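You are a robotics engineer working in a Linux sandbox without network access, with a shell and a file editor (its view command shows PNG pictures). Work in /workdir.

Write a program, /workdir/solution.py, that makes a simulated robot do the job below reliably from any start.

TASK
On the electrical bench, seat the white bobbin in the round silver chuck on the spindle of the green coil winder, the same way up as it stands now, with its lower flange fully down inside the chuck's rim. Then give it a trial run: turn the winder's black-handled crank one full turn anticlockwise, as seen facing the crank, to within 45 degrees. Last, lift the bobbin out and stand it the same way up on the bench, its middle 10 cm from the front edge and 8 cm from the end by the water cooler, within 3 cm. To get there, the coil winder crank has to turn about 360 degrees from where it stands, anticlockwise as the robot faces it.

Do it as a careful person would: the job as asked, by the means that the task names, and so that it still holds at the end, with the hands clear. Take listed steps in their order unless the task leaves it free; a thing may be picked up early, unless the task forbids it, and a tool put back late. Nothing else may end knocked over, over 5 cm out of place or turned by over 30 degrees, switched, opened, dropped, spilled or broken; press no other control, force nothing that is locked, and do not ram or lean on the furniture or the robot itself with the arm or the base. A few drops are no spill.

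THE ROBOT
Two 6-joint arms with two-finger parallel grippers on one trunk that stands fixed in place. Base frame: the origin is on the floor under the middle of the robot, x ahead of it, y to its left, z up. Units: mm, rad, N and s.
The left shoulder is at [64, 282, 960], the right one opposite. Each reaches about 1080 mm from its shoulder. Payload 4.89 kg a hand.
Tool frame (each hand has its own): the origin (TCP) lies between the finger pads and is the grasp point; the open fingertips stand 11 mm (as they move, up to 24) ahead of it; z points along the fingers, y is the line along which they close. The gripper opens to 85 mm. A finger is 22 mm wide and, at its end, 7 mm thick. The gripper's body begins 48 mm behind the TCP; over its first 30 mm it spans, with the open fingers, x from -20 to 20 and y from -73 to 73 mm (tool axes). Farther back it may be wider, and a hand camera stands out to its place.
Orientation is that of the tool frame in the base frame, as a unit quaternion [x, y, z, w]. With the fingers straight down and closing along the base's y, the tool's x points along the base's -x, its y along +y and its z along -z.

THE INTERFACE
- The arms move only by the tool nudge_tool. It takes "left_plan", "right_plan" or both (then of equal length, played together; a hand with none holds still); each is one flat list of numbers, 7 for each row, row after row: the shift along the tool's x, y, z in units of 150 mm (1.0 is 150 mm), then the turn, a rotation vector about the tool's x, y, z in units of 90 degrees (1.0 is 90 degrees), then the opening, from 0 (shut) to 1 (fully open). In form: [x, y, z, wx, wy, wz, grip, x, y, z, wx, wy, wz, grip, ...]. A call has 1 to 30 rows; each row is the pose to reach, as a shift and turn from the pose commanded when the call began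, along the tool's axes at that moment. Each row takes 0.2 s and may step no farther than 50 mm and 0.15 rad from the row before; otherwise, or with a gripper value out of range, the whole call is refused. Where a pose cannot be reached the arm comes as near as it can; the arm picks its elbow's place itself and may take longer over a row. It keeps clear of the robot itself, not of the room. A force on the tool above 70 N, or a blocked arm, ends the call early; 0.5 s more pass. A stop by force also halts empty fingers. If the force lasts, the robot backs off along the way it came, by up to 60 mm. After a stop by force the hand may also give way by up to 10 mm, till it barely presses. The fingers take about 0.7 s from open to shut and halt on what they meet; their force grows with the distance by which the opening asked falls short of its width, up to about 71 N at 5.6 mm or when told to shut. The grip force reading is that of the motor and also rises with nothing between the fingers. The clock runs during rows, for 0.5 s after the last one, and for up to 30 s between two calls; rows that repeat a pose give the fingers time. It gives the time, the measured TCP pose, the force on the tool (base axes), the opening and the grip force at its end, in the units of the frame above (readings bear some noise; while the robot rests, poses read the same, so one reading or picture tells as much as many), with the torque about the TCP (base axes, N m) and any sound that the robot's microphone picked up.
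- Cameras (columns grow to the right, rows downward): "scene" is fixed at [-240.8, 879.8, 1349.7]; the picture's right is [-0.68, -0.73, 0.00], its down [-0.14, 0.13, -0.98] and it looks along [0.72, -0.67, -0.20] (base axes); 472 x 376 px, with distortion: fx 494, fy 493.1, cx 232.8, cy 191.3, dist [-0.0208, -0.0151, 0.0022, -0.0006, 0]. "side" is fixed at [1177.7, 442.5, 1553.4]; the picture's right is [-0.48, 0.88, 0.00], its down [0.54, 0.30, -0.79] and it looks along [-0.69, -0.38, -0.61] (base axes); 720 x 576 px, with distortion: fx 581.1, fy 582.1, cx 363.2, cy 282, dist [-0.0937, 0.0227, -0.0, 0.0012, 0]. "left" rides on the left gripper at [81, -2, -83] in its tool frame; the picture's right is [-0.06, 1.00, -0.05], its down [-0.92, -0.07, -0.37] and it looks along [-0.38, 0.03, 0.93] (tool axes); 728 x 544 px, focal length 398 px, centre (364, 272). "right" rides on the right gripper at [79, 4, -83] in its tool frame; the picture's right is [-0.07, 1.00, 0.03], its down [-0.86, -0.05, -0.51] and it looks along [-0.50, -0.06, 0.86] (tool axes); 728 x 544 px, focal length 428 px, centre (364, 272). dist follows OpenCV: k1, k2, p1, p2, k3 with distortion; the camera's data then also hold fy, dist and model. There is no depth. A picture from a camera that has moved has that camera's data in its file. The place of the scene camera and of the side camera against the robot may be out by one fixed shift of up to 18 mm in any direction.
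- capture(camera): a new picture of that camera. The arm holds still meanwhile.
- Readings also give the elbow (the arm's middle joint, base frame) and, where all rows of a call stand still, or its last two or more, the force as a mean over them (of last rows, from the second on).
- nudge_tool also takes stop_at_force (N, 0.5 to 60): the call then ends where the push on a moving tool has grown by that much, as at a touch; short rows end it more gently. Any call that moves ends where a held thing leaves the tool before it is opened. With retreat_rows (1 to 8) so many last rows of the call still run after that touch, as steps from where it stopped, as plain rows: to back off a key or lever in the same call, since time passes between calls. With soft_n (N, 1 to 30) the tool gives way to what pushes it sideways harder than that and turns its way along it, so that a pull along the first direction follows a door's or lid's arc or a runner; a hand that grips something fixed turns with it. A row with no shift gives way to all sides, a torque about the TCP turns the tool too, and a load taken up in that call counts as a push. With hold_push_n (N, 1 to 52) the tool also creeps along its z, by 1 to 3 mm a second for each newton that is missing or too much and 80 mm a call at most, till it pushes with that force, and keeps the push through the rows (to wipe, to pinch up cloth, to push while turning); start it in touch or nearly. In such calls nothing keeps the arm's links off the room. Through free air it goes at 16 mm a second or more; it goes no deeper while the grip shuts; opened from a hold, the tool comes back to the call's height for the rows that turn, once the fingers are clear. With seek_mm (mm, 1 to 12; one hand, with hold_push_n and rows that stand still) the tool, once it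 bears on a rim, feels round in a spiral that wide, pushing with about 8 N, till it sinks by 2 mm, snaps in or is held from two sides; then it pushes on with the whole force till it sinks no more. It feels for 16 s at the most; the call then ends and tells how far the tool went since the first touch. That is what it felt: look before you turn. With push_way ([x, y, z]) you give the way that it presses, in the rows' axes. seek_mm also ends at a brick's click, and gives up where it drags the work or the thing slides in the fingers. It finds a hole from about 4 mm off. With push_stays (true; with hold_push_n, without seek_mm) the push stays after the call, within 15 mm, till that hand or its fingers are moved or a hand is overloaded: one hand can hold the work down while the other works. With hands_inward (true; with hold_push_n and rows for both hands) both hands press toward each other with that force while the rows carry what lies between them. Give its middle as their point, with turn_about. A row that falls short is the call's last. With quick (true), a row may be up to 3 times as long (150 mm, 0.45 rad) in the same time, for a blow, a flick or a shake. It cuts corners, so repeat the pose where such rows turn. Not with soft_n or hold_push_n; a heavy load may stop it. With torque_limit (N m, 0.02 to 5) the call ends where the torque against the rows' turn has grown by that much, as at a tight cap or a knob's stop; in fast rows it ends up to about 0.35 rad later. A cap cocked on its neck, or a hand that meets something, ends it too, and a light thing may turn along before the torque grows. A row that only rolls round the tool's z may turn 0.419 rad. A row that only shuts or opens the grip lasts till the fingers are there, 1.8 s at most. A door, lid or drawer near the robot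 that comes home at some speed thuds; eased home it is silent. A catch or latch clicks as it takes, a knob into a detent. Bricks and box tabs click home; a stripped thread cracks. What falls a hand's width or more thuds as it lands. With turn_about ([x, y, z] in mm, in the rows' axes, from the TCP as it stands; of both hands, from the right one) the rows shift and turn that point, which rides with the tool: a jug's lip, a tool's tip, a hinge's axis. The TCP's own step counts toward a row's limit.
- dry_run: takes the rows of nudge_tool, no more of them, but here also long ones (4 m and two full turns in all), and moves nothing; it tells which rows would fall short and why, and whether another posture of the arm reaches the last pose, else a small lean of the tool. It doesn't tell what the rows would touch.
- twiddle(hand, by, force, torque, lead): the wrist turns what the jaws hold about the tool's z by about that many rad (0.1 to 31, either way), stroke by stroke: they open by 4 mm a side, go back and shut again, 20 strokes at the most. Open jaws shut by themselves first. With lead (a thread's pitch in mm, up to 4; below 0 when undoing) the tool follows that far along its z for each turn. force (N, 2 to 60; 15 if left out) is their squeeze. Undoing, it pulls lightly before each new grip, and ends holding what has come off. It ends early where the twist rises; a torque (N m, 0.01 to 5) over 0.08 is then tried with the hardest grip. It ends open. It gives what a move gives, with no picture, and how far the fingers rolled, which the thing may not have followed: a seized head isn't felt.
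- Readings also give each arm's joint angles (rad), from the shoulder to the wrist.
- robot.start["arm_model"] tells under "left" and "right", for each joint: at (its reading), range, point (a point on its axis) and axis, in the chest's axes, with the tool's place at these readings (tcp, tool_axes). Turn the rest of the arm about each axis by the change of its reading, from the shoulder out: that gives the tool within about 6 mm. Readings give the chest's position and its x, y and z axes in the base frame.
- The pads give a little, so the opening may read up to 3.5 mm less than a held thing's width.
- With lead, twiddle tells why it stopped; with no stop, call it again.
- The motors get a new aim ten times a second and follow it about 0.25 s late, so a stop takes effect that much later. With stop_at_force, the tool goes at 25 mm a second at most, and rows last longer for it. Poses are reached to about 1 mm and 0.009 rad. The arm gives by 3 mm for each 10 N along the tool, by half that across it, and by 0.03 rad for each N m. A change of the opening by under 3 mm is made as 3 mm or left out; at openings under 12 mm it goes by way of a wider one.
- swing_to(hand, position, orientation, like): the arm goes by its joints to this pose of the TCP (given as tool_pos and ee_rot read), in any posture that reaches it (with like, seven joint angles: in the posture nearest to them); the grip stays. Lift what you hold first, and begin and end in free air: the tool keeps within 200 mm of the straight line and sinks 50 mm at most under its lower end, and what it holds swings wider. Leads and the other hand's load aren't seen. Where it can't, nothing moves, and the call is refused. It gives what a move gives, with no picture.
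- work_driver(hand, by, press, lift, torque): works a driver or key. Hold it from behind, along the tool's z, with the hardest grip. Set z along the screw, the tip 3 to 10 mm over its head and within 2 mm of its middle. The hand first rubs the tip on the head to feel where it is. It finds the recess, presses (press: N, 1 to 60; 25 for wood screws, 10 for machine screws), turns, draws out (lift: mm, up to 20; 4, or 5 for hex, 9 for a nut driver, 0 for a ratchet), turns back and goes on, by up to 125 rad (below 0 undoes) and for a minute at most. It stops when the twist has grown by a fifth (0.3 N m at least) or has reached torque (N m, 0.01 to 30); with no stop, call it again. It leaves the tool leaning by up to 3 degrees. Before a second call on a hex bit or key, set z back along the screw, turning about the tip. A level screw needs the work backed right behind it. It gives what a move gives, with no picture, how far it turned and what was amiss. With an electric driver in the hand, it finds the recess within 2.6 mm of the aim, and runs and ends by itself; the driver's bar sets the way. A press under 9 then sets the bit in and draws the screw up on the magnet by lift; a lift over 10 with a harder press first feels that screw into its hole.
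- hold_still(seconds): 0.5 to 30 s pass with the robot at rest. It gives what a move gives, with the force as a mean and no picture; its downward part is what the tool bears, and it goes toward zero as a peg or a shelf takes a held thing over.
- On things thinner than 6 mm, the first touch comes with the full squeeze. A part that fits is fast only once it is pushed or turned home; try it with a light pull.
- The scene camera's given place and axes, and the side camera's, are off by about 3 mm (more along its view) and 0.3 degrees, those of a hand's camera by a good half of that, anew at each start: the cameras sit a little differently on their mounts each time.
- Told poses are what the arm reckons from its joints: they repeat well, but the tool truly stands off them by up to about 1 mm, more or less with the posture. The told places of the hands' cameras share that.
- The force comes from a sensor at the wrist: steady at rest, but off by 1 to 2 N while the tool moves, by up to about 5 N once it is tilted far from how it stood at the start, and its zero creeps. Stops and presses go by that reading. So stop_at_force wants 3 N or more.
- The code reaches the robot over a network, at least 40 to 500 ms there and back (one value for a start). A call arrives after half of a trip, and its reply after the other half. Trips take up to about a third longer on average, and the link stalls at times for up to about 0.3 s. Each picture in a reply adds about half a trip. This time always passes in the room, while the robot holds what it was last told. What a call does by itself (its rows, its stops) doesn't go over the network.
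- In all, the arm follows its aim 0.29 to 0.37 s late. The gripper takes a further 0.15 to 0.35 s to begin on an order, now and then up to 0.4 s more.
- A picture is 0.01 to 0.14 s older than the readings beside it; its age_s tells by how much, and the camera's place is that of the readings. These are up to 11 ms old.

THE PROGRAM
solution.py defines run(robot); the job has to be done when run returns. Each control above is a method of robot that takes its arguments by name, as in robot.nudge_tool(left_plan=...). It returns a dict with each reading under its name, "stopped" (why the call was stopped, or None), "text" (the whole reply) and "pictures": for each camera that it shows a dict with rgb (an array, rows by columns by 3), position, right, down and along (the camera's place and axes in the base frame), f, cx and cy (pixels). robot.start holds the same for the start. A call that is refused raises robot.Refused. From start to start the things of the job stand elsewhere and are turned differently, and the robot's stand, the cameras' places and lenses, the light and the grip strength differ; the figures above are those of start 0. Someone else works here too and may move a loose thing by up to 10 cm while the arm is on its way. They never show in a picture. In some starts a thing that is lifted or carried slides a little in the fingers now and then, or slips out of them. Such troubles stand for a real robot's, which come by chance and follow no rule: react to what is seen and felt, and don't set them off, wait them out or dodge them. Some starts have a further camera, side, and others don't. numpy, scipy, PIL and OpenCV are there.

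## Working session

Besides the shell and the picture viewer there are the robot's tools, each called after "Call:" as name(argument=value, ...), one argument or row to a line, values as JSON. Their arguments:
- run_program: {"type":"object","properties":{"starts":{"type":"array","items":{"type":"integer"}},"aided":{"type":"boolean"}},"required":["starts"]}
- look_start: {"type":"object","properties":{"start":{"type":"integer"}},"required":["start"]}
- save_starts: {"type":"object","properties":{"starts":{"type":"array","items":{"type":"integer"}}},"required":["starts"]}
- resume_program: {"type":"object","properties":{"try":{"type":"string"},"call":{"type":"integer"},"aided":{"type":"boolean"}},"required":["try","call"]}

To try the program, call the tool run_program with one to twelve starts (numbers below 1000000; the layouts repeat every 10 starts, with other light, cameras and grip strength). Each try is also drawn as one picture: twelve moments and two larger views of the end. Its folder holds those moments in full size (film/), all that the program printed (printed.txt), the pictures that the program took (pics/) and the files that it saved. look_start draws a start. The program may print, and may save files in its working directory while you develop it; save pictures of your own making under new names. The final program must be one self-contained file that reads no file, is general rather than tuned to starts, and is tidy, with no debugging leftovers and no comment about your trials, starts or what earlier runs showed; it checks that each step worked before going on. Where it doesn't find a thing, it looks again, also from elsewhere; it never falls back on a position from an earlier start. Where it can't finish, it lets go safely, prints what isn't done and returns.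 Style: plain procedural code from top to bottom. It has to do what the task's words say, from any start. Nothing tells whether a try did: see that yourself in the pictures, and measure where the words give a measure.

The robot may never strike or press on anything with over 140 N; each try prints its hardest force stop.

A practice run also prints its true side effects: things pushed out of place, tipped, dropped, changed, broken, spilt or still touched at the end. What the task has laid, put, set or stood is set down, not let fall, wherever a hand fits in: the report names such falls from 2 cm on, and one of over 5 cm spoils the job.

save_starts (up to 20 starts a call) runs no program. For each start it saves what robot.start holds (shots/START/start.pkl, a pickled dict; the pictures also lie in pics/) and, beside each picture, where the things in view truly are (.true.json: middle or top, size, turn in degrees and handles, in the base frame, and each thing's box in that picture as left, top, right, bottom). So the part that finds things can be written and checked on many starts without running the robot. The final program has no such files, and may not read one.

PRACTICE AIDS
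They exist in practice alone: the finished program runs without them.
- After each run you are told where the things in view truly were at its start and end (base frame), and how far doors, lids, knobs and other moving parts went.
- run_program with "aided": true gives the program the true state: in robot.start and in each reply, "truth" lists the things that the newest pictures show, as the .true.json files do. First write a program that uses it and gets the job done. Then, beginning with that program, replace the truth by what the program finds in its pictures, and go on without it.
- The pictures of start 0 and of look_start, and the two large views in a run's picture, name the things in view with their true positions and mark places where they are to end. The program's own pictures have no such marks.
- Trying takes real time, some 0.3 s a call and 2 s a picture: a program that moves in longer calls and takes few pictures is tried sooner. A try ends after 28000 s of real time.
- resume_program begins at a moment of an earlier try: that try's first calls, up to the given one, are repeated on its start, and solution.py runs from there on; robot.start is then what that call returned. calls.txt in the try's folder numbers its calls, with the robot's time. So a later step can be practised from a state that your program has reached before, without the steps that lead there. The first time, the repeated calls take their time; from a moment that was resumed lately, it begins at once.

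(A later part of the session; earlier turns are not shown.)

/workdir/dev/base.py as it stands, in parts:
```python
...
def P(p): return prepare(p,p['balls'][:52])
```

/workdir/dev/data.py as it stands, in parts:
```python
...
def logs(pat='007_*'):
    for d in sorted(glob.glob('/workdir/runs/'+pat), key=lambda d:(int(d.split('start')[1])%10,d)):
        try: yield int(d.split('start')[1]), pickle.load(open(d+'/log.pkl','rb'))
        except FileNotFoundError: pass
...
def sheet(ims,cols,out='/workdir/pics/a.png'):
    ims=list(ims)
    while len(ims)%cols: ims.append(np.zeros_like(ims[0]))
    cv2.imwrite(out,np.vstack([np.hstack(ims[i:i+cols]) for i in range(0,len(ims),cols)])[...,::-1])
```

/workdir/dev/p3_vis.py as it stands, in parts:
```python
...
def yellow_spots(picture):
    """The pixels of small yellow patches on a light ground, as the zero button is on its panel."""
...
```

```bash
cd /workdir/dev && ls -la && cat p1_head.py p2_arm.py
```

```text
total 108
drwxr-xr-x 2 agent agent  4096 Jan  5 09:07 .
drwxr-xr-x 7 agent agent  4096 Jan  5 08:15 ..
-rw-r--r-- 1 agent agent   258 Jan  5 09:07 base.py
-rw-r--r-- 1 agent agent  1060 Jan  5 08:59 data.py
-rw-r--r-- 1 agent agent  1482 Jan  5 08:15 e1.py
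-rw-r--r-- 1 agent agent  1357 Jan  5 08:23 e2.py
-rw-r--r-- 1 agent agent  3853 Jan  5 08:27 e3.py
-rw-r--r-- 1 agent agent  4599 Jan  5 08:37 e4.py
-rw-r--r-- 1 agent agent  3163 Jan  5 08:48 e5.py
-rw-r--r-- 1 agent agent  3814 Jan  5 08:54 e6.py
-rw-r--r-- 1 agent agent  2734 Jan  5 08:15 lib0.py
-rw-r--r-- 1 agent agent  1955 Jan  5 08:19 m1.py
-rw-r--r-- 1 agent agent   442 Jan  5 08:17 mont.py
-rw-r--r-- 1 agent agent  3222 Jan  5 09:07 p1_head.py
-rw-r--r-- 1 agent agent 11070 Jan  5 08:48 p2_arm.py
-rw-r--r-- 1 agent agent 12869 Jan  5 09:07 p3_vis.py
-rw-r--r-- 1 agent agent   613 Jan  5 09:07 t1.py
-rw-r--r-- 1 agent agent  1746 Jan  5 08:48 tplan.py
-rw-r--r-- 1 agent agent  1231 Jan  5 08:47 tplan2.py
-rw-r--r-- 1 agent agent   970 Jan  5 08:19 util.py
-rw-r--r-- 1 agent agent   551 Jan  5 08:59 v1.py
"""Seat the bobbin in the winder's chuck, crank one turn, and stand the bobbin by the bench's corner.

Lengths are in mm and angles in rad. The winder's own frame has its origin on the bench under the
crank's pivot; its axes point to the back of the bench, to the left, and up.
"""
import cv2
import numpy as np
from scipy import ndimage, spatial
from scipy.spatial.transform import Rotation

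HANDS = ("left", "right")
UP = np.array([0.0, 0.0, 1.0])
FULL_OPENING = 85.0
FROM_FRONT, FROM_END = 100.0, 80.0

# The winder's shape at scale 1. Its place, heading and scale are measured in the pictures.
BUTTON = np.array([53.5, 0.0, 151.0])
CHUCK = np.array([74.5, 128.0, 51.0])
RIM_HEIGHT, RIM_RADIUS = 5.0, 37.5
PIVOT_HEIGHT, CRANK_RADIUS = 91.0, 58.5
HANDLE_ROOT, HANDLE_TIP, HANDLE_RADIUS = -14.0, -80.0, 11.8
PLATE = np.array([[-41.0, -84.0, 0.0], [193.0, 235.0, 6.0]])
HOUSING = np.array([[4.0, -56.0, 0.0], [147.0, 56.0, 143.0]])
PANEL = np.array([[21.0, -46.0, 143.0], [131.0, 46.0, 143.0]])
STEP = np.array([[29.0, 55.0, 0.0], [118.0, 196.0, 44.0]])
SPOOL = np.array([[138.0, 137.0, 0.0], [188.0, 187.0, 88.0]])
EYELET = np.array([[115.0, 94.0, 0.0], [125.0, 104.0, 82.0]])
HUB = np.array([[-14.0, -30.0, 60.0], [4.0, 30.0, 122.0]])
BOBBIN_RADIUS, BOBBIN_HEIGHT = 29.0, 45.0
FLANGE_SHARE, HOLE_SHARE, CORE_SHARE = 0.06, 0.18, 0.46

# Generous bounds of the furniture round the winder: bench, drawers, wall, pillar and water cooler.
FURNITURE = np.array([[[-195, -195, -900], [520, 2700, 0]], [[-320, 60, -900], [0, 2700, -45]],
                      [[470, -3000, -900], [900, 3000, 2000]], [[190, -950, -900], [900, -410, 2000]]], float)

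# The crank's grip does not spin, so the hand rolls with it and takes a new hold between strokes. They
# are cut so that a pad's face pushes the handle along its way. Each is given as: its end, the angle at
# which the hand is upright (degrees from the top), and how far the fingers keep back (mm).
STROKES = ((90, 37, 0.0), (150, 143, 0.0), (210, 180, 9.0), (270, 217, 0.0), (360, 323, 0.0))
GRIP_DEPTH = 4.0
PALE = (0.9, -0.3, 0.3)

state = {}


# ---------------------------------------------------------------- geometry

def unit(v):
    v = np.asarray(v, float)
    return v / np.maximum(np.linalg.norm(v, axis=-1, keepdims=True), 1e-9)


def turn(vector):
    return Rotation.from_rotvec(vector).as_matrix()


def turn_between(a, b):
    axis = np.cross(a, b)
    return turn(unit(axis) * np.arctan2(np.linalg.norm(axis), a @ b))


def fingers_down(heading, lean=0.0):
    """Tool axes with the fingers down, leaning ahead along the heading, and the camera behind."""
    return turn(UP * heading) @ turn([0.0, -lean, 0.0]) @ np.diag([-1.0, 1.0, -1.0])


def to_base(winder, points):
    return winder["origin"] + winder["scale"] * np.asarray(points, float) @ turn(UP * winder["heading"]).T


def to_winder(winder, points):
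    return (np.asarray(points, float) - winder["origin"]) @ turn(UP * winder["heading"]) / winder["scale"]


def on_handle(along, angle):
    """A point of the handle's axis in the winder's frame; the angle runs anticlockwise from the top."""
    return np.array([along, CRANK_RADIUS * np.sin(angle), PIVOT_HEIGHT + CRANK_RADIUS * np.cos(angle)])


# ---------------------------------------------------------------- reach and clearance

def tool_pose(hand):
    return np.array(state[hand + "_tool_pos"], float), Rotation.from_quat(state[hand + "_ee_rot"]).as_matrix()


def measure_arm(start, hand):
    """The lengths of the arm's links, and how its camera sits on the tool."""
    model = start["arm_model"][hand]
    point, across = np.array(model["point"]), np.array(model["axis"][1])
    links = np.diff(point[[1, 3, 4]], axis=0)
    upper, fore = np.linalg.norm(links - np.outer(links @ across, across), axis=1)
    wrist_to_tcp = np.array(model["tcp"]) - point[5]
    position, axes = tool_pose(hand)
    camera = start["pictures"][hand]
    return {"base": point[0] + start["chest position"], "offset": (point[5] - point[0]) @ across,
            "upper": upper, "fore": fore,
            "wrist": abs(wrist_to_tcp @ model["axis"][5]), "tool": abs(wrist_to_tcp @ model["axis"][6]),
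            "eye": axes.T @ (camera["position"] - position),
            "gaze": axes.T @ unit(camera["along"] - 0.18 * np.asarray(camera["down"]))}


def arm_balls(hand, pose):
    """Balls (x, y, z, radius) round the arm's links at this tool pose, and the reach that is left."""
    arm, (position, axes) = state["arms"][hand], pose
    centre = position - arm["tool"] * axes[:, 2]
    out = centre - arm["base"]
    heading = np.arctan2(out[1], out[0]) - np.arcsin(np.clip(arm["offset"] / np.hypot(*out[:2]), -1, 1))
    across = np.array([-np.sin(heading), np.cos(heading), 0.0])
    ahead = unit(np.cross(axes[:, 2], across))
    wrist = centre - arm["wrist"] * ahead
    forearm_end = wrist - arm["offset"] * across
    span = forearm_end - arm["base"]
    length = np.linalg.norm(span)
    along = (length ** 2 + arm["upper"] ** 2 - arm["fore"] ** 2) / (2 * length)
    rise = np.sqrt(max(arm["upper"] ** 2 - along ** 2, 0.0))
    elbow = arm["base"] + along * unit(span) + rise * np.cross(unit(span), across)
    spare = min(arm["upper"] + arm["fore"] - length, length - 250, np.hypot(*out[:2]) - 220,
                500 * (0.95 - abs(axes[:, 2] @ across)), 500 * (0.85 - axes[:, 0] @ ahead))
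    centres = np.vstack([centre, wrist, np.linspace(forearm_end, elbow, 6)])
    return np.column_stack([centres, np.full(len(centres), 68.0)]), spare


def hand_balls(hand, pose, opening):
    """Balls (x, y, z, radius) round the gripper; the last one is the camera."""
    half = opening / 2
    tip = np.sqrt(57.2 ** 2 - (half - 4.9) ** 2) - 32
    finger = [(7, half + 3.5, tip - back, 4.5) for back in (4, 12, 20, 28, 35)]
    finger += [(0, half + 3.5, tip - 4, 4.5), (3, half + 8, tip - 22, 8), (8, half + 10, tip - 43, 11),
               (6, half + 22, tip - 51, 9), (5, half / 2 + 42, -64, 10), (5, 60, -80, 11),
               (10, half / 2 + 10, -58, 11), (0, 20, -88, 28)]
    balls = [(a * x, b * y, z, r) for x, y, z, r in finger for a in (-1, 1) for b in (-1, 1)]
    balls += [(0, 0, -115, 42), (0, 0, -150, 45), (0, 0, -195, 48)]
    balls = np.array(balls + [(*(state["arms"][hand]["eye"] + [6, 0, -13]), 31)], float)
    return np.column_stack([pose[0] + balls[:, :3] @ pose[1].T, balls[:, 3]])


def room_gap(balls, with_crank=True):
    """How far these balls stay from the winder and the furniture."""
    winder = state["winder"]
    boxes = [PLATE + [[0, 0, 0], [0, 0, 5]], HOUSING, STEP, SPOOL, EYELET, HUB, *FURNITURE,
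             [BUTTON - 10, BUTTON + 10]]
    if with_crank:
        boxes.append([on_handle(HANDLE_TIP, winder["crank"]) - [0, 12, 12], on_handle(0, winder["crank"]) + 12])
    boxes = np.array(boxes)
    local = to_winder(winder, balls[:, :3])[:, None]
    outside = np.maximum(np.maximum(boxes[:, 0] - local, local - boxes[:, 1]), 0)
    return (np.linalg.norm(outside, axis=2).min(axis=1) * winder["scale"] - balls[:, 3]).min()


def clutter_gap(balls):
    """How far these balls stay from whatever else was seen standing on the bench."""
    winder = state["winder"]
    beside = state["clutter"].query(balls[:, :2])[0]
    above = np.maximum(balls[:, 2] - winder["origin"][2] - 75 * winder["scale"], 0)
    return (np.hypot(beside, above) - balls[:, 3]).min()


def pose_cost(hand, poses, opening, with_crank=True):
    """Near 0 for roomy poses within easy reach; infinite if one is blocked or out of reach."""
    cost = 0.0
    for pose in poses:
        links, spare = arm_balls(hand, pose)
        if spare < 8:
            return np.inf
        balls = np.vstack([links, hand_balls(hand, pose, opening)])
        gap = room_gap(balls, with_crank)
        if gap < 2:
            return np.inf
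        cost = max(cost, 25 / spare + 12 / min(gap, 25) + max(15 - clutter_gap(balls), 0) / 5)
    return cost


# ---------------------------------------------------------------- moving

def steps_along(start, path, stride=40.0, twist=0.12):
    steps = []
    position, axes = start
    for goal, goal_axes in path:
        spin = Rotation.from_matrix(axes.T @ goal_axes).as_rotvec()
        count = int(max(np.linalg.norm(goal - position) / stride, np.linalg.norm(spin) / twist)) + 1
        steps += [(position + (goal - position) * k / count, axes @ turn(spin * k / count))
                  for k in range(1, count + 1)]
        position, axes = goal, goal_axes
    return steps


def move(robot, hand, path, stride=40.0, **limits):
    """Moves the tool through these poses in straight lines. Returns why it stopped early, or None."""
    steps = steps_along(tool_pose(hand), path, stride)
    for first in range(0, len(steps), 24):
        position, axes = tool_pose(hand)
        rows = [[*(axes.T @ (p - position) / 150), *(Rotation.from_matrix(axes.T @ a).as_rotvec() / (np.pi / 2)),
                 state["opening"][hand] / FULL_OPENING] for p, a in steps[first:first + 24]]
        state.update(robot.nudge_tool(**{hand + "_plan": np.ravel(rows + rows[-1:] * 2).tolist()}, **limits))
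        if state["stopped"]:
            return state["stopped"]
    return None


def set_opening(robot, hand, opening):
    state["opening"][hand] = float(np.clip(opening, 0, FULL_OPENING))
    state.update(robot.nudge_tool(**{hand + "_plan": ([0.0] * 6 + [state["opening"][hand] / FULL_OPENING]) * 5}))


def travel(robot, hand, goal):
    """Takes the empty hand to a pose through free air, over the winder if the straight way is tight."""
    start = tool_pose(hand)
    best, best_gap = None, -np.inf
    for height in (0, 230, 290, 360):
        level = state["winder"]["origin"][2] + height
        path = [(p + UP * (level - p[2]), axes) for p, axes in (start, goal) if p[2] < level] + [goal]
        gaps = []
        for pose in [start] + steps_along(start, path, 25.0):
            links, spare = arm_balls(hand, pose)
            balls = np.vstack([links, hand_balls(hand, pose, state["opening"][hand])])
            gaps.append(min(room_gap(balls), clutter_gap(balls) + 10, 4 * spare, 30))
        if min(gaps) > best_gap + 3:
            best, best_gap = path, min(gaps)
    stopped = move(robot, hand, best)
    if stopped or np.linalg.norm(tool_pose(hand)[0] - goal[0]) > 15:
        raise RuntimeError(f"the {hand} hand did not get where it was sent ({stopped or 'out of reach'})")


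def rest_pose(hand):
    side = 1 if hand == "left" else -1
    height = max(state["winder"]["origin"][2] + 380, 1200)
    return np.array([380.0, side * 370.0, height]), fingers_down(0.0)


def take_turn(robot, hand):
    """Makes room for this hand by sending the other one to rest."""
    other = HANDS[1 - HANDS.index(hand)]
    if np.linalg.norm(tool_pose(other)[0] - rest_pose(other)[0]) > 20:
        travel(robot, other, rest_pose(other))


def gazing_pose(hand, eye, target):
    """The tool pose that puts the camera at the eye and shows the target clear of the fingers."""
    arm, way = state["arms"][hand], unit(target - eye)
    axes = fingers_down(np.arctan2(way[1], way[0]))
    axes = turn_between(axes @ arm["gaze"], way) @ axes
    return eye - axes @ arm["eye"], axes


def backed_off(pose, distance, aside=0.0):
    position, axes = pose
    return position + distance * unit(UP - axes[:, 2]) + aside * axes[:, 1], axes


def viewing_poses(grip):
    return [backed_off(grip, 95, 35), backed_off(grip, 95, -25), backed_off(grip, 60)]


def plan_carry(source, target, radius):
    """The hand, and its axes at either end, for carrying the bobbin upright between two grip points."""
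    headings = state["winder"]["heading"] + np.radians(np.arange(-120, 121, 12))
    best, best_cost = None, np.inf
    for hand in HANDS:
        for lean in np.radians([6, 14, 22, 30, 38]):
            costs = []
            for point in (source, target):
                grips = [(point, fingers_down(heading, lean)) for heading in headings]
                out = point - state["arms"][hand]["base"]
                costs.append([pose_cost(hand, [grip, backed_off(grip, 30), *viewing_poses(grip)], 2 * radius + 18)
                              for grip in grips] + 0.2 * (headings - np.arctan2(out[1], out[0])) ** 2)
            total = np.add.outer(*costs) + 0.2 * np.abs(np.subtract.outer(headings, headings)) + 3 * lean ** 2
            i, j = np.unravel_index(np.argmin(total), total.shape)
            if total[i, j] < best_cost:
                best, best_cost = (hand, fingers_down(headings[i], lean), fingers_down(headings[j], lean)), total[i, j]
    if best is None:
        raise RuntimeError("no hand can reach both the bobbin and the place where it has to go")
    return best


def crank_pose(angle, roll, lean, back=0.0):
    """The tool on the handle at this crank angle, rolled about the crank's axis and drawn back."""
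    winder = state["winder"]
    shaft = turn(UP * winder["heading"]) @ [-1.0, 0.0, 0.0]
    axes = turn(shaft * roll) @ fingers_down(winder["heading"], lean)
    return to_base(winder, on_handle(-58.0, angle)) - back * axes[:, 2], axes


def stroke_from(angle):
    """For the stroke that begins at this crank angle: where it ends, where the hand is upright in it,
    and how far back from the handle's middle the fingers stay."""
    lap = 360 * np.floor((np.degrees(angle) + 12) / 360)
    end, upright, back = next(stroke for stroke in STROKES if lap + stroke[0] > np.degrees(angle) + 12)
    return np.radians(lap + end), np.radians(lap + upright), back


def plan_crank(at_work):
    """The hand and its lean for a whole turn of the crank; the hand already at work is preferred."""
    options = []
    for hand in HANDS:
        for lean in np.radians([24, 30, 36, 42]):
            poses, first = [], 0
            for end, upright, back in STROKES:
                poses += [crank_pose(np.radians(angle), np.radians(angle - upright), lean, back)
                          for angle in np.linspace(first, end, 3)]
                first = end
            options.append((pose_cost(hand, poses, 34.0, with_crank=False) + 0.4 * (hand != at_work), hand, lean))
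    cost, hand, lean = min(options)
    if not np.isfinite(cost):
        raise RuntimeError("no hand can follow the crank all the way round")
    return hand, lean
```

```bash
cd /workdir/dev && cat p3_vis.py base.py data.py t1.py util.py
```

```text
# ---------------------------------------------------------------- pictures

def prepare(camera, fingers=np.zeros((0, 4))):
    return {"rgb": cv2.GaussianBlur(np.asarray(camera["rgb"], np.float32), (0, 0), 0.7),
            "eye": np.asarray(camera["position"], float),
            "axes": np.array([camera["right"], camera["down"], camera["along"]], float),
            "f": camera["f"], "centre": np.array([camera["cx"], camera["cy"]]) - 0.5, "fingers": fingers}


def look(robot, hand):
    fingers = hand_balls(hand, tool_pose(hand), state[hand + "_gripper_width"])[:-4]
    return prepare(robot.capture(camera=hand)["pictures"][hand], fingers)


def project(picture, points):
    local = (points - picture["eye"]) @ picture["axes"].T
    return picture["centre"] + picture["f"] * local[..., :2] / np.maximum(local[..., 2:], 1.0)


def sight_lines(picture, pixels):
    flat = (np.asarray(pixels, float) - picture["centre"]) / picture["f"]
    return unit(flat @ picture["axes"][:2] + picture["axes"][2])


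def on_level(picture, lines, height):
    """Where these lines of sight come down to a height."""
    return picture["eye"] + lines * (height - picture["eye"][2]) / np.minimum(lines[..., 2:], -1e-3)


def colours(picture, pixels):
    where = [pixels[..., 1], pixels[..., 0]]
    return np.stack([ndimage.map_coordinates(picture["rgb"][..., k], where, order=1, mode="nearest")
                     for k in range(3)], axis=-1)


def in_view(picture, points, winder=None, boxes=(HOUSING, STEP, SPOOL)):
    """Which points are in the picture, hidden neither by the fingers nor by these parts of the winder."""
    pixels = project(picture, points)
    seen = np.all((pixels > 4) & (pixels < np.array(picture["rgb"].shape[1::-1]) - 5), axis=1)
    balls = picture["fingers"][:, :3] - picture["eye"]
    passing = (balls ** 2).sum(axis=1) - (unit(points - picture["eye"]) @ balls.T) ** 2
    seen &= np.all(passing > (picture["fingers"][:, 3] + 1.5) ** 2, axis=1)
    if winder is not None:
        local = to_winder(winder, points)
        way = to_winder(winder, picture["eye"]) - local + 1e-6
        for box in boxes:
            low, high = (box[0] + 1 - local) / way, (box[1] - 1 - local) / way
            seen &= np.maximum(np.minimum(low, high).max(axis=1), 0) > np.maximum(low, high).min(axis=1)
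    return seen


def find_edges(picture, outline, reach):
    """Looks across an outline for the strongest fall in colour.

    An outline is (points, tangents, outward directions, colour weights, usable). Returns which points
    were tried, the pixels found, the outward normals in the picture, and whether each edge is distinct.
    """
    points, tangents, outward, weights, usable = outline
    tried = np.flatnonzero(usable)
    points = points[tried]
    pixels = project(picture, points)
    along = unit(project(picture, points + tangents[tried]) - pixels)
    normals = along[:, ::-1] * [1, -1]
    normals *= np.sign(((project(picture, points + outward[tried]) - pixels) * normals).sum(axis=1))[:, None]
    shifts = np.arange(-reach - 1.5, reach + 1.6, 0.5)
    line = pixels[:, None] + shifts[:, None] * normals[:, None]
    profile = sum(colours(picture, line + k * along[:, None]) for k in (-1.2, 0, 1.2)) / 3
    profile = (profile * np.broadcast_to(weights, (len(usable), 3))[tried, None]).sum(axis=2)
    fall = profile[:, :-4] - profile[:, 4:]
    peaks = (fall[:, 1:-1] >= fall[:, :-2]) & (fall[:, 1:-1] > fall[:, 2:])
    best = np.argmax(peaks * fall[:, 1:-1] * (1 - 0.4 * (shifts[3:-3] / reach) ** 2), axis=1) + 1
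    rows = np.arange(len(tried))
    before, top, after = fall[rows, best - 1], fall[rows, best], fall[rows, best + 1]
    shift = shifts[best + 2] + 0.25 * np.clip((after - before) / np.maximum(2 * top - before - after, 1e-3), -1, 1)
    return tried, pixels + shift[:, None] * normals, normals, peaks[rows, best - 1] & (top > 5)


def fit_outline(pictures, outline_of, guess, spread, reaches):
    """Fits a shape's values to its edges in the pictures; spread says how far each may be from the guess.

    Returns the values and the share of the outline that lies on edges.
    """
    values = guess = np.array(guess, float)
    spread, share = np.array(spread, float), 0.0
    for reach in reaches:
        edges = [find_edges(picture, outline_of(values, picture), reach) for picture in pictures]
        if sum(distinct.sum() for *_, distinct in edges) < 12:
            return values, 0.0

        def misses(trial, edges=edges):
            return np.concatenate([((project(picture, outline_of(trial, picture)[0][tried]) - pixels) * normals)
                                   .sum(axis=1)[distinct]
                                   for picture, (tried, pixels, normals, distinct) in zip(pictures, edges)])

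        miss = misses(values)
        slopes = np.column_stack([(misses(values + 1e-5 * step) - miss) / 1e-5 for step in np.diag(spread)])
        slopes[np.abs(slopes).max(axis=1) > 2000] = 0
        change = np.zeros(len(values))
        for width in np.geomspace(reach, max(reach / 6, 0.5), 8):
            weighted = slopes.T / (1 + ((miss + slopes @ change) / width) ** 2) ** 2
            change = np.linalg.solve(weighted @ slopes + 2 * np.eye(len(values)),
                                     2 * (guess - values) / spread - weighted @ miss)
        values = values + change * spread
        share = (np.abs(miss + slopes @ change) < 1.5).sum() / sum(len(tried) for tried, *_ in edges)
    return values, share


def ring(count, axes=np.eye(3)):
    """Outward directions and tangents round a circle that lies across the third of these axes."""
    angles = np.arange(count) * 2 * np.pi / count
    outward = np.outer(np.cos(angles), axes[:, 0]) + np.outer(np.sin(angles), axes[:, 1])
    return outward, np.cross(axes[:, 2], outward)


def grid(low, high, counts):
    return np.stack(np.meshgrid(*map(np.linspace, low, high, counts), indexing="ij"), axis=-1).reshape(-1, 3)


def join_outlines(parts):
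    parts = [(*part[:3], np.broadcast_to(part[3], part[0].shape), part[4]) for part in parts]
    return tuple(np.concatenate(column) for column in zip(*parts))


# ---------------------------------------------------------------- finding the winder

def yellow_spots(picture):
    """The pixels of small yellow patches on a light ground, as the zero button is on its panel."""
    red, green, blue = np.moveaxis(np.log(picture["rgb"] + 12), 2, 0)
    yellow = np.minimum(red, green) - blue
    lightest = ndimage.uniform_filter(picture["rgb"].min(axis=2), 41)
    labels, count = ndimage.label((yellow - ndimage.uniform_filter(yellow, 51) > 0.25) & (green > np.log(90)))
    spots = [(x, y) for k, (y, x) in enumerate(ndimage.center_of_mass(labels > 0, labels, range(1, count + 1)), 1)
             if 20 < (labels == k).sum() < 2500]
    return sorted(spots, key=lambda spot: -lightest[int(spot[1]), int(spot[0])])[:4]


def winder_likeness(pictures, winder):
    """How well the colours of the winder's main parts, put in this place, agree with the pictures."""
    surround = grid(PLATE[0] - [18, 18, 0], PLATE[1] + [18, 18, -6], (8, 10, 1))
    parts = [(grid(PANEL[0] + [8, 8, 0], PANEL[1] - [8, 8, 0], (10, 2, 1)), (215, 215, 215)),
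             (CHUCK + UP * RIM_HEIGHT + 25 * ring(12)[0], (185, 188, 195)),
             (grid(PLATE[0] + [14, 25, 6], PLATE[1] - [14, 25, 0], (7, 9, 1)), (95, 97, 95)),
             (surround[np.any((surround < PLATE[0]) | (surround > PLATE[1]), axis=1)], (95, 150, 122)),
             (grid(SPOOL[0] + [12, 12, 88], SPOOL[1] - [12, 12, 0], (2, 2, 1)), (70, 70, 75))]
    points = to_base(winder, np.vstack([part for part, _ in parts]))
    wanted = np.log(np.vstack([np.tile(colour, (len(part), 1)) for part, colour in parts]))
    scores = []
    for picture in pictures:
        seen = in_view(picture, points, winder)
        if seen.sum() < 40:
            return 0.0
        pair = [wanted[seen], np.log(colours(picture, project(picture, points[seen])) + 5)]
        pair = [tone - 0.7 * tone.mean(axis=1, keepdims=True) for tone in pair]
        expected, found = (unit((tone - tone.mean(axis=0)).ravel()) for tone in pair)
        scores.append(expected @ found)
    return min(scores)


def as_winder(values):
    return {"origin": values[:3], "heading": values[3], "scale": values[4]}


def rim_outline(centre, radius, picture, winder):
    outward, tangents = ring(60)
    points = centre + radius * outward
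    return points, tangents, outward, PALE, in_view(picture, points, winder, (HOUSING, SPOOL))


def winder_outline(values, picture):
    """The edges of the winder's base plate, its white panel and the chuck's rim."""
    winder = as_winder(values)
    axes, eye = turn(UP * winder["heading"]), to_winder(winder, picture["eye"])
    parts = [rim_outline(to_base(winder, CHUCK + UP * RIM_HEIGHT), RIM_RADIUS * winder["scale"], picture, winder)]
    for box, weights in ((PLATE, (0.6, -1.0, 0.0)), (PANEL, PALE)):
        for across, side in ((0, 0), (0, 1), (1, 0), (1, 1)):
            sign = 2 * side - 1
            line = np.linspace(box[0], box[1], 22)[2:-2]
            line[:, across] = box[side, across]
            line[:, 2] = box[int(sign * (eye[across] - box[side, across]) < 0), 2]
            points = to_base(winder, line)
            parts.append((points, np.tile(axes[:, 1 - across], (len(line), 1)),
                          np.tile(sign * axes[:, across], (len(line), 1)), weights, in_view(picture, points, winder)))
    return join_outlines(parts)


def spot_winder(pictures):
    """The winder's place, heading and scale from two pictures taken well apart, or None."""
    first, second = pictures
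    options = []
    for a in yellow_spots(first):
        for b in yellow_spots(second):
            lines = np.array([sight_lines(first, a), sight_lines(second, b)])
            depths = np.linalg.lstsq(lines.T * [1, -1], second["eye"] - first["eye"], rcond=None)[0]
            ends = np.array([first["eye"], second["eye"]]) + lines * depths[:, None]
            if depths.min() < 100 or depths.max() > 1500 or np.linalg.norm(ends[0] - ends[1]) > 15:
                continue
            for heading in np.radians(np.arange(-120, 121, 4)):
                for scale in (0.82, 0.88, 0.94, 1.0, 1.06):
                    values = np.array([*(ends.mean(axis=0) - scale * turn(UP * heading) @ BUTTON), heading, scale])
                    options.append((winder_likeness(pictures, as_winder(values)), values))
    if not options:
        return None
    guess = max(options, key=lambda option: option[0])[1]
    values, share = fit_outline(pictures, winder_outline, guess, [10, 10, 10, 0.06, 0.05], (12, 8, 5, 3))
    winder = as_winder(values)
    note('winder', values, share, winder_likeness(pictures, winder))
    return winder if share > 0.45 and winder_likeness(pictures, winder) > 0.6 else None


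def handle_outline(winder, middle, picture):
    """The two long sides of the crank's black handle, whose middle is given in the winder's frame."""
    axis = turn(UP * winder["heading"])[:, 0]
    line = to_base(winder, middle + np.outer(np.linspace(-24, 24, 20), [1, 0, 0]))
    side = unit(np.cross(axis, line[0] - picture["eye"]))
    parts = []
    for outward in (side, -side):
        points = line + HANDLE_RADIUS * winder["scale"] * outward
        parts.append((points, np.tile(axis, (len(line), 1)), np.tile(outward, (len(line), 1)), (0.4, -1.0, 0.0),
                      in_view(picture, points, winder)))
    return join_outlines(parts)


def spot_crank(pictures, winder):
    """The crank's angle from the top, anticlockwise, or None."""
    middle = (HANDLE_ROOT + HANDLE_TIP) / 2

    def lightness(angle):
        points = to_base(winder, [on_handle(middle + along, angle + beside)
                                  for along in (-24, -12, 0, 12, 24) for beside in (-0.12, 0, 0.12)])
        return sum(np.log(colours(picture, project(picture, points))[:, 1] + 40).mean() for picture in pictures)

    guess = min(np.radians(np.arange(-180, 180, 3)), key=lightness)
    values, share = fit_outline(pictures, lambda v, picture: handle_outline(winder, on_handle(middle, v[0]), picture),
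                                [guess], [0.2], (7, 4, 3))
    note('crank', np.degrees(guess), np.degrees(values), share)
    return values[0] if share > 0.35 else None


def spot_chuck(pictures):
    """The middle of the chuck's floor, measured on its rim, or None."""
    winder = state["winder"]
    guess = [*to_base(winder, CHUCK + UP * RIM_HEIGHT), RIM_RADIUS * winder["scale"]]
    values, share = fit_outline(pictures, lambda v, picture: rim_outline(v[:3], v[3], picture, winder),
                                guess, [5, 5, 4, 0.3], (14, 8, 5, 3, 2))
    note('chuck', values, values - guess, share)
    return values[:3] - UP * RIM_HEIGHT * winder["scale"] if share > 0.65 else None

from data import *
import time, os
for f in ('p1_head.py','p2_arm.py','p3_vis.py','p4_bob.py'):
    if os.path.exists('/workdir/dev/'+f): exec(open('/workdir/dev/'+f).read())
NOTES=[]
def note(*a): NOTES.append(a)
def P(p): return prepare(p,p['balls'][:52])
import pickle, glob, json, numpy as np, cv2
np.set_printoptions(precision=2, suppress=True, linewidth=220)
def logs(pat='007_*'):
    for d in sorted(glob.glob('/workdir/runs/'+pat), key=lambda d:(int(d.split('start')[1])%10,d)):
        try: yield int(d.split('start')[1]), pickle.load(open(d+'/log.pkl','rb'))
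        except FileNotFoundError: pass
def layout(n):
    return {x['name']:x for x in json.load(open(f'/workdir/shots/{n%10}/pics/000_left.true.json'))['things']}
def true_winder(n):
    t=layout(n);b=t['coil bobbin'];c=t['coil winder chuck'];k=t['coil winder crank']
    d=(np.array(c['top'])-k['pivot'])[:2]
    hd=(np.arctan2(d[1],d[0])-np.arctan2(128,74.5)+np.radians(c['yaw']+90))/2
    return dict(origin=np.array([*k['pivot'][:2],b['foot_top_z'][0]]),heading=hd,scale=np.linalg.norm(d)/np.hypot(74.5,128),crank=0.)
def sheet(ims,cols,out='/workdir/pics/a.png'):
    ims=list(ims)
    while len(ims)%cols: ims.append(np.zeros_like(ims[0]))
    cv2.imwrite(out,np.vstack([np.hstack(ims[i:i+cols]) for i in range(0,len(ims),cols)])[...,::-1])
from base import *
for n,L in logs():
    S=[P(p) for p in L if p['tag']=='survey'];t=time.time()
    w=spot_winder(S);T=true_winder(n);a=NOTES[-1]
    if w is None: print(n,'none',a);continue
    c=spot_crank(S,w);k=NOTES[-1]
    state['winder']=w
    ch=spot_chuck([P(p) for p in L if p['tag']=='chuck']);h=NOTES[-1]
    print(n,w['origin']-T['origin'],'%.2f %.3f sh %.2f lk %.2f'%(np.degrees(w['heading']-T['heading']),w['scale']-T['scale'],a[2],a[3]),'crank %.0f %.1f %.2f'%(k[1],k[2][0],k[3]),'chuck',h[1][:3]-layout(n)['coil winder chuck']['top'],'%.2f %.2f t %.1f'%(h[1][3]/T['scale'],h[3],time.time()-t))
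import json, numpy as np, cv2, glob
from PIL import Image
np.set_printoptions(precision=2, suppress=True, linewidth=200)
def load(f):
    d=json.load(open(f.replace('.png','.json')))
    for k in ('position','right','down','along','dist'):
        if k in d: d[k]=np.array(d[k],float)
    d['rgb']=np.array(Image.open(f).convert('RGB'))
    return d
def proj(p,X):
    X=np.asarray(X,float)-p['position']
    z=X@p['along']
    return np.stack([X@p['right']/z*p['f']+p['cx'],X@p['down']/z*p['f']+p['cy']],-1)
def ray(p,uv):
    d=p['along']+(uv[0]-p['cx'])/p['f']*p['right']+(uv[1]-p['cy'])/p['f']*p['down']
    return d/np.linalg.norm(d)
def tri(obs):
    A=np.zeros((3,3));b=np.zeros(3)
    for p,uv in obs:
        d=ray(p,uv);M=np.eye(3)-np.outer(d,d);A+=M;b+=M@p['position']
    X=np.linalg.solve(A,b)
    return X,[round(float(np.linalg.norm(proj(p,X)-uv)),1) for p,uv in obs]
def Rz(a): return np.array([[np.cos(a),-np.sin(a),0],[np.sin(a),np.cos(a),0],[0,0,1]])
```

```bash
cd /workdir/dev && cat e4.py; echo ------; cat e6.py; ls /workdir/runs | tail -40
```

```text
import pickle
LOG = []
def look(robot, hand, tag=''):
    r = robot.capture(camera=hand)
    pic = dict(r["pictures"][hand])
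    pic["balls"] = hand_balls(hand, tool_pose(hand), state[hand + "_gripper_width"])[:-1]
    t = r['truth']; t = t['things'] if isinstance(t, dict) else t
    LOG.append(dict(pic, tag=tag, hand=hand, pose=tool_pose(hand), width=state[hand + "_gripper_width"], truth={x['name']: x for x in t}))
    return pic

def run(robot):
    try: run2(robot)
    finally: pickle.dump(LOG, open('log.pkl', 'wb'))

def run2(robot):
    s = robot.start
    state.update(s); state['arms'] = {h: measure_arm(s, h) for h in HANDS}; state['opening'] = {h: 85. for h in HANDS}
    t = s['truth']; t = t['things'] if isinstance(t, dict) else t; t = {x['name']: x for x in t}
    b=t['coil bobbin'];c=t['coil winder chuck'];k=t['coil winder crank']
    sc=np.linalg.norm((np.array(c['top'])-k['pivot'])[:2])/np.linalg.norm(CHUCK[:2])
    w=state['winder']=dict(origin=np.array([*k['pivot'][:2],b['foot_top_z'][0]]),heading=np.radians(c['yaw']+90),scale=sc,crank=0.)
    state['clutter']=spatial.cKDTree([[5000,0]]+[x['centre'][:2] for x in (s['truth']['things'] if isinstance(s['truth'],dict) else s['truth']) if 'fuse' in x['name']])
    mid = (tool_pose('left')[0] + tool_pose('right')[0]) / 2
    for hand, sg in (('left', 1), ('right', -1)):
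        move(robot, hand, [gazing_pose(hand, np.array([400., mid[1] + sg * 220, mid[2] + 190]), np.array([720., mid[1], mid[2] - 280]))])
    for hand in HANDS: look(robot, hand, 'survey')
    H=b['size'][2];r=b['size'][0]/2
    src=np.array([*b['centre'][:2],b['foot_top_z'][1]-4]);ch=np.array(c['top'])+UP*(H-4);goal=to_base(w,[-186+100/sc,-187+80/sc,0])+UP*(H-4)
    def carry(a, z, first):
        hand, A, B = plan_carry(a, z, r)
        take_turn(robot, hand)
        state['opening'][hand] = 2 * r + 18
        if first:
            for p in viewing_poses((z, B)):
                travel(robot, hand, p); look(robot, hand, 'chuck')
        for p in viewing_poses((a, A)):
            travel(robot, hand, p); look(robot, hand, 'bobbin' if first else 'seated')
        tb = LOG[-1]['truth']['coil bobbin']
        if np.linalg.norm(a[:2] - tb['centre'][:2]) > 3:
            print('moved', a, tb['centre']); a = np.array([*tb['centre'][:2], a[2]])
            travel(robot, hand, backed_off((a, A), 60)); look(robot, hand, 'bobbin')
        move(robot, hand, [(a, A)], 15)
        look(robot, hand, 'open')
        for d in (3, 6, 2 * r):
            set_opening(robot, hand, 2 * r - d); print(state[hand + '_gripper_width'], state[hand + '_gripper_force'], end='; ')
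        look(robot, hand, 'held')
        top = ch[2] + 25
        print(move(robot, hand, [(a + UP * (top - a[2]), A)], 15), end=' ')
        if not first:
            via = [to_base(w, [-110, 110, 0]), to_base(w, [-170, 0, 0]), to_base(w, [-140, -100, 0])]
            print(move(robot, hand, [(v + UP * (top - v[2]), X) for v, X in zip(via, (A, B, B))], 25), end=' ')
        print(move(robot, hand, [(z + UP * (top - z[2]), B)], 25), end=' ')
        look(robot, hand, 'held')
        move(robot, hand, [(z + UP * 10, B)], 15)
        look(robot, hand, 'held')
        print(move(robot, hand, [(z - UP * 5, B)], 2, stop_at_force=5) is not None, np.round(tool_pose(hand)[0] - z, 1), state[hand + '_ft_force'])
        look(robot, hand, 'held')
        set_opening(robot, hand, 2 * r + 18)
        move(robot, hand, [backed_off((z, B), 60)], 15)
        look(robot, hand, 'seated' if first else 'stood')
        return hand
    hand = carry(src, ch, True)
    st = crank_strokes(0, 2 * np.pi)
    hand, lean = plan_crank(st, hand)
    take_turn(robot, hand)
    state['opening'][hand] = 85.
    for roll in (0.35, -0.6):
        travel(robot, hand, crank_pose(0, roll, lean + 0.2, 90)); look(robot, hand, 'crank')
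    state['opening'][hand] = 40.
    travel(robot, hand, crank_pose(0, -STROKE / 2, lean, 50))
    move(robot, hand, [crank_pose(0, -STROKE / 2, lean)], 15)
    F = []
    for f, l, u in st:
        if f > 0: move(robot, hand, [crank_pose(f, x, lean) for x in np.linspace(STROKE / 2, -STROKE / 2, 12)[1:]])
        F.append(np.linalg.norm(state[hand + '_ft_force']))
        set_opening(robot, hand, 0)
        wd = state[hand + '_gripper_width']
        move(robot, hand, [crank_pose(a, a - u, lean) for a in np.linspace(f, l, 13)[1:]])
        F.append(np.linalg.norm(state[hand + '_ft_force']))
        set_opening(robot, hand, wd + 12)
    print(wd, np.round(F))
    move(robot, hand, [crank_pose(0, STROKE / 2, lean, 60)], 20)
    carry(ch, goal, False)
------

import pickle
LOG = []
def look(robot, hand, tag=''):
    r = robot.capture(camera=hand)
    pic = dict(r["pictures"][hand])
    pic["balls"] = hand_balls(hand, tool_pose(hand), state[hand + "_gripper_width"])[:-1]
    t = r['truth']; t = t['things'] if isinstance(t, dict) else t
    LOG.append(dict(pic, tag=tag, hand=hand, pose=tool_pose(hand), width=state[hand + "_gripper_width"], truth={x['name']: x for x in t}))
    return pic

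def run(robot):
    try: run2(robot)
    finally: pickle.dump(LOG, open('log.pkl', 'wb'))

def run2(robot):
    s = robot.start
    state.update(s); state['arms'] = {h: measure_arm(s, h) for h in HANDS}; state['opening'] = {h: 85. for h in HANDS}
    t = s['truth']; t = t['things'] if isinstance(t, dict) else t; t = {x['name']: x for x in t}
    b=t['coil bobbin'];c=t['coil winder chuck'];k=t['coil winder crank']
    sc=np.linalg.norm((np.array(c['top'])-k['pivot'])[:2])/np.linalg.norm(CHUCK[:2])
    w=state['winder']=dict(origin=np.array([*k['pivot'][:2],b['foot_top_z'][0]]),heading=np.radians(c['yaw']+90),scale=sc,crank=0.)
    state['clutter']=spatial.cKDTree([[5000,0]]+[x['centre'][:2] for x in (s['truth']['things'] if isinstance(s['truth'],dict) else s['truth']) if 'fuse' in x['name']])
    hand, lean = plan_crank('left')
    print(hand, np.degrees(lean))
    take_turn(robot, hand)
    W = turn(UP * w['heading'])
    state['opening'][hand] = 40.
    angle = 0; roll = None
    def tr():
        t = robot.capture(camera=hand)['truth']; t = t['things'] if isinstance(t, dict) else t
        return [x['now'] for x in t if x['name'] == 'coil winder crank'][0]
    def held(near):
        p, A = tool_pose(hand)
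        an = near + np.radians(np.arange(-30, 20, 0.25))
        X = to_base(w, np.array([on_handle(-58., a) for a in an]))
        return an[np.argmin(abs((X - p) @ A[:, 1]))]
    for n in range(4):
        if angle > 6.1: break
        end, up, back = stroke_from(angle)
        if roll is None:
            travel(robot, hand, crank_pose(angle, angle - up, lean, 55))
            move(robot, hand, [crank_pose(angle, angle - up, lean, back)], 15)
        else:
            move(robot, hand, [crank_pose(angle, x, lean, 9) for x in np.linspace(roll, angle - up, int(abs(roll - angle + up) / 0.11) + 2)] + [crank_pose(angle, angle - up, lean, back)])
        print('  at', np.round(W.T @ (tool_pose(hand)[0] - crank_pose(angle, angle - up, lean, back)[0]), 1))
        f0 = np.linalg.norm(state[hand + '_ft_force'])
        set_opening(robot, hand, 0)
        wd = state[hand + '_gripper_width']; t0 = tr()
        st = move(robot, hand, [crank_pose(a, a - up, lean, back) for a in np.linspace(angle, end, int((end - angle) / 0.1) + 2)[1:]])
        def rep(tag):
            g = crank_pose(end, end - up, lean, back); p = tool_pose(hand)
            print(' ', tag, state['clock'], np.round(W.T @ (p[0] - g[0]), 1), np.round(W.T @ Rotation.from_matrix(p[1] @ g[1].T).as_rotvec() * 57.3, 1), np.round(W.T @ state[hand + '_ft_force']), )
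        rep('end')
        g = crank_pose(end, end - up, lean, back); p = tool_pose(hand)
        state.update(robot.nudge_tool(**{hand + '_plan': [*map(float, p[1].T @ (p[0] - g[0]) / 150), 0, 0, 0, 0] * 3})); rep('eased')
        angle = held(end); roll = end - up
        print(round(f0), t0, 'end', round(np.degrees(end)), 'est', round(np.degrees(angle), 1), 'true', tr(), np.round(W.T @ state[hand + '_ft_force']), np.round(W.T @ state[hand + '_moment'], 1), wd, state[hand + '_gripper_width'], state[hand + '_gripper_force'], st, end=' ')
        set_opening(robot, hand, wd + 14)
        print(); rep('open'); look(robot, hand, 'stroke')
        print(LOG[-1]['truth']['coil winder crank']['now'], np.round(W.T @ state[hand + '_ft_force']))
    move(robot, hand, [crank_pose(angle, roll, lean, 60)], 20)
002_start1
004_start0
004_start1
005_start0
006_start0
007_start20
007_start21
007_start22
007_start23
007_start24
007_start25
007_start27
007_start28
007_start29
007_start36
008_start28
008_start29
009_start29
010_start29
```

```bash
cd /workdir/dev && cat > v2.py <<'E'
from base import *
ims=[]
for n,L in logs():
    if n not in (23,36,22,25): continue
    for p in L:
        if p['tag']=='survey':
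            im=np.ascontiguousarray(p['rgb']).copy()
            for x,y in yellow_spots(P(p)): cv2.circle(im,(int(x),int(y)),12,(255,0,0),1)
            ims.append(cv2.resize(im[::-1,::-1],(560,418)))
sheet(ims,2)
E
python v2.py
```

```text
(no output)
```

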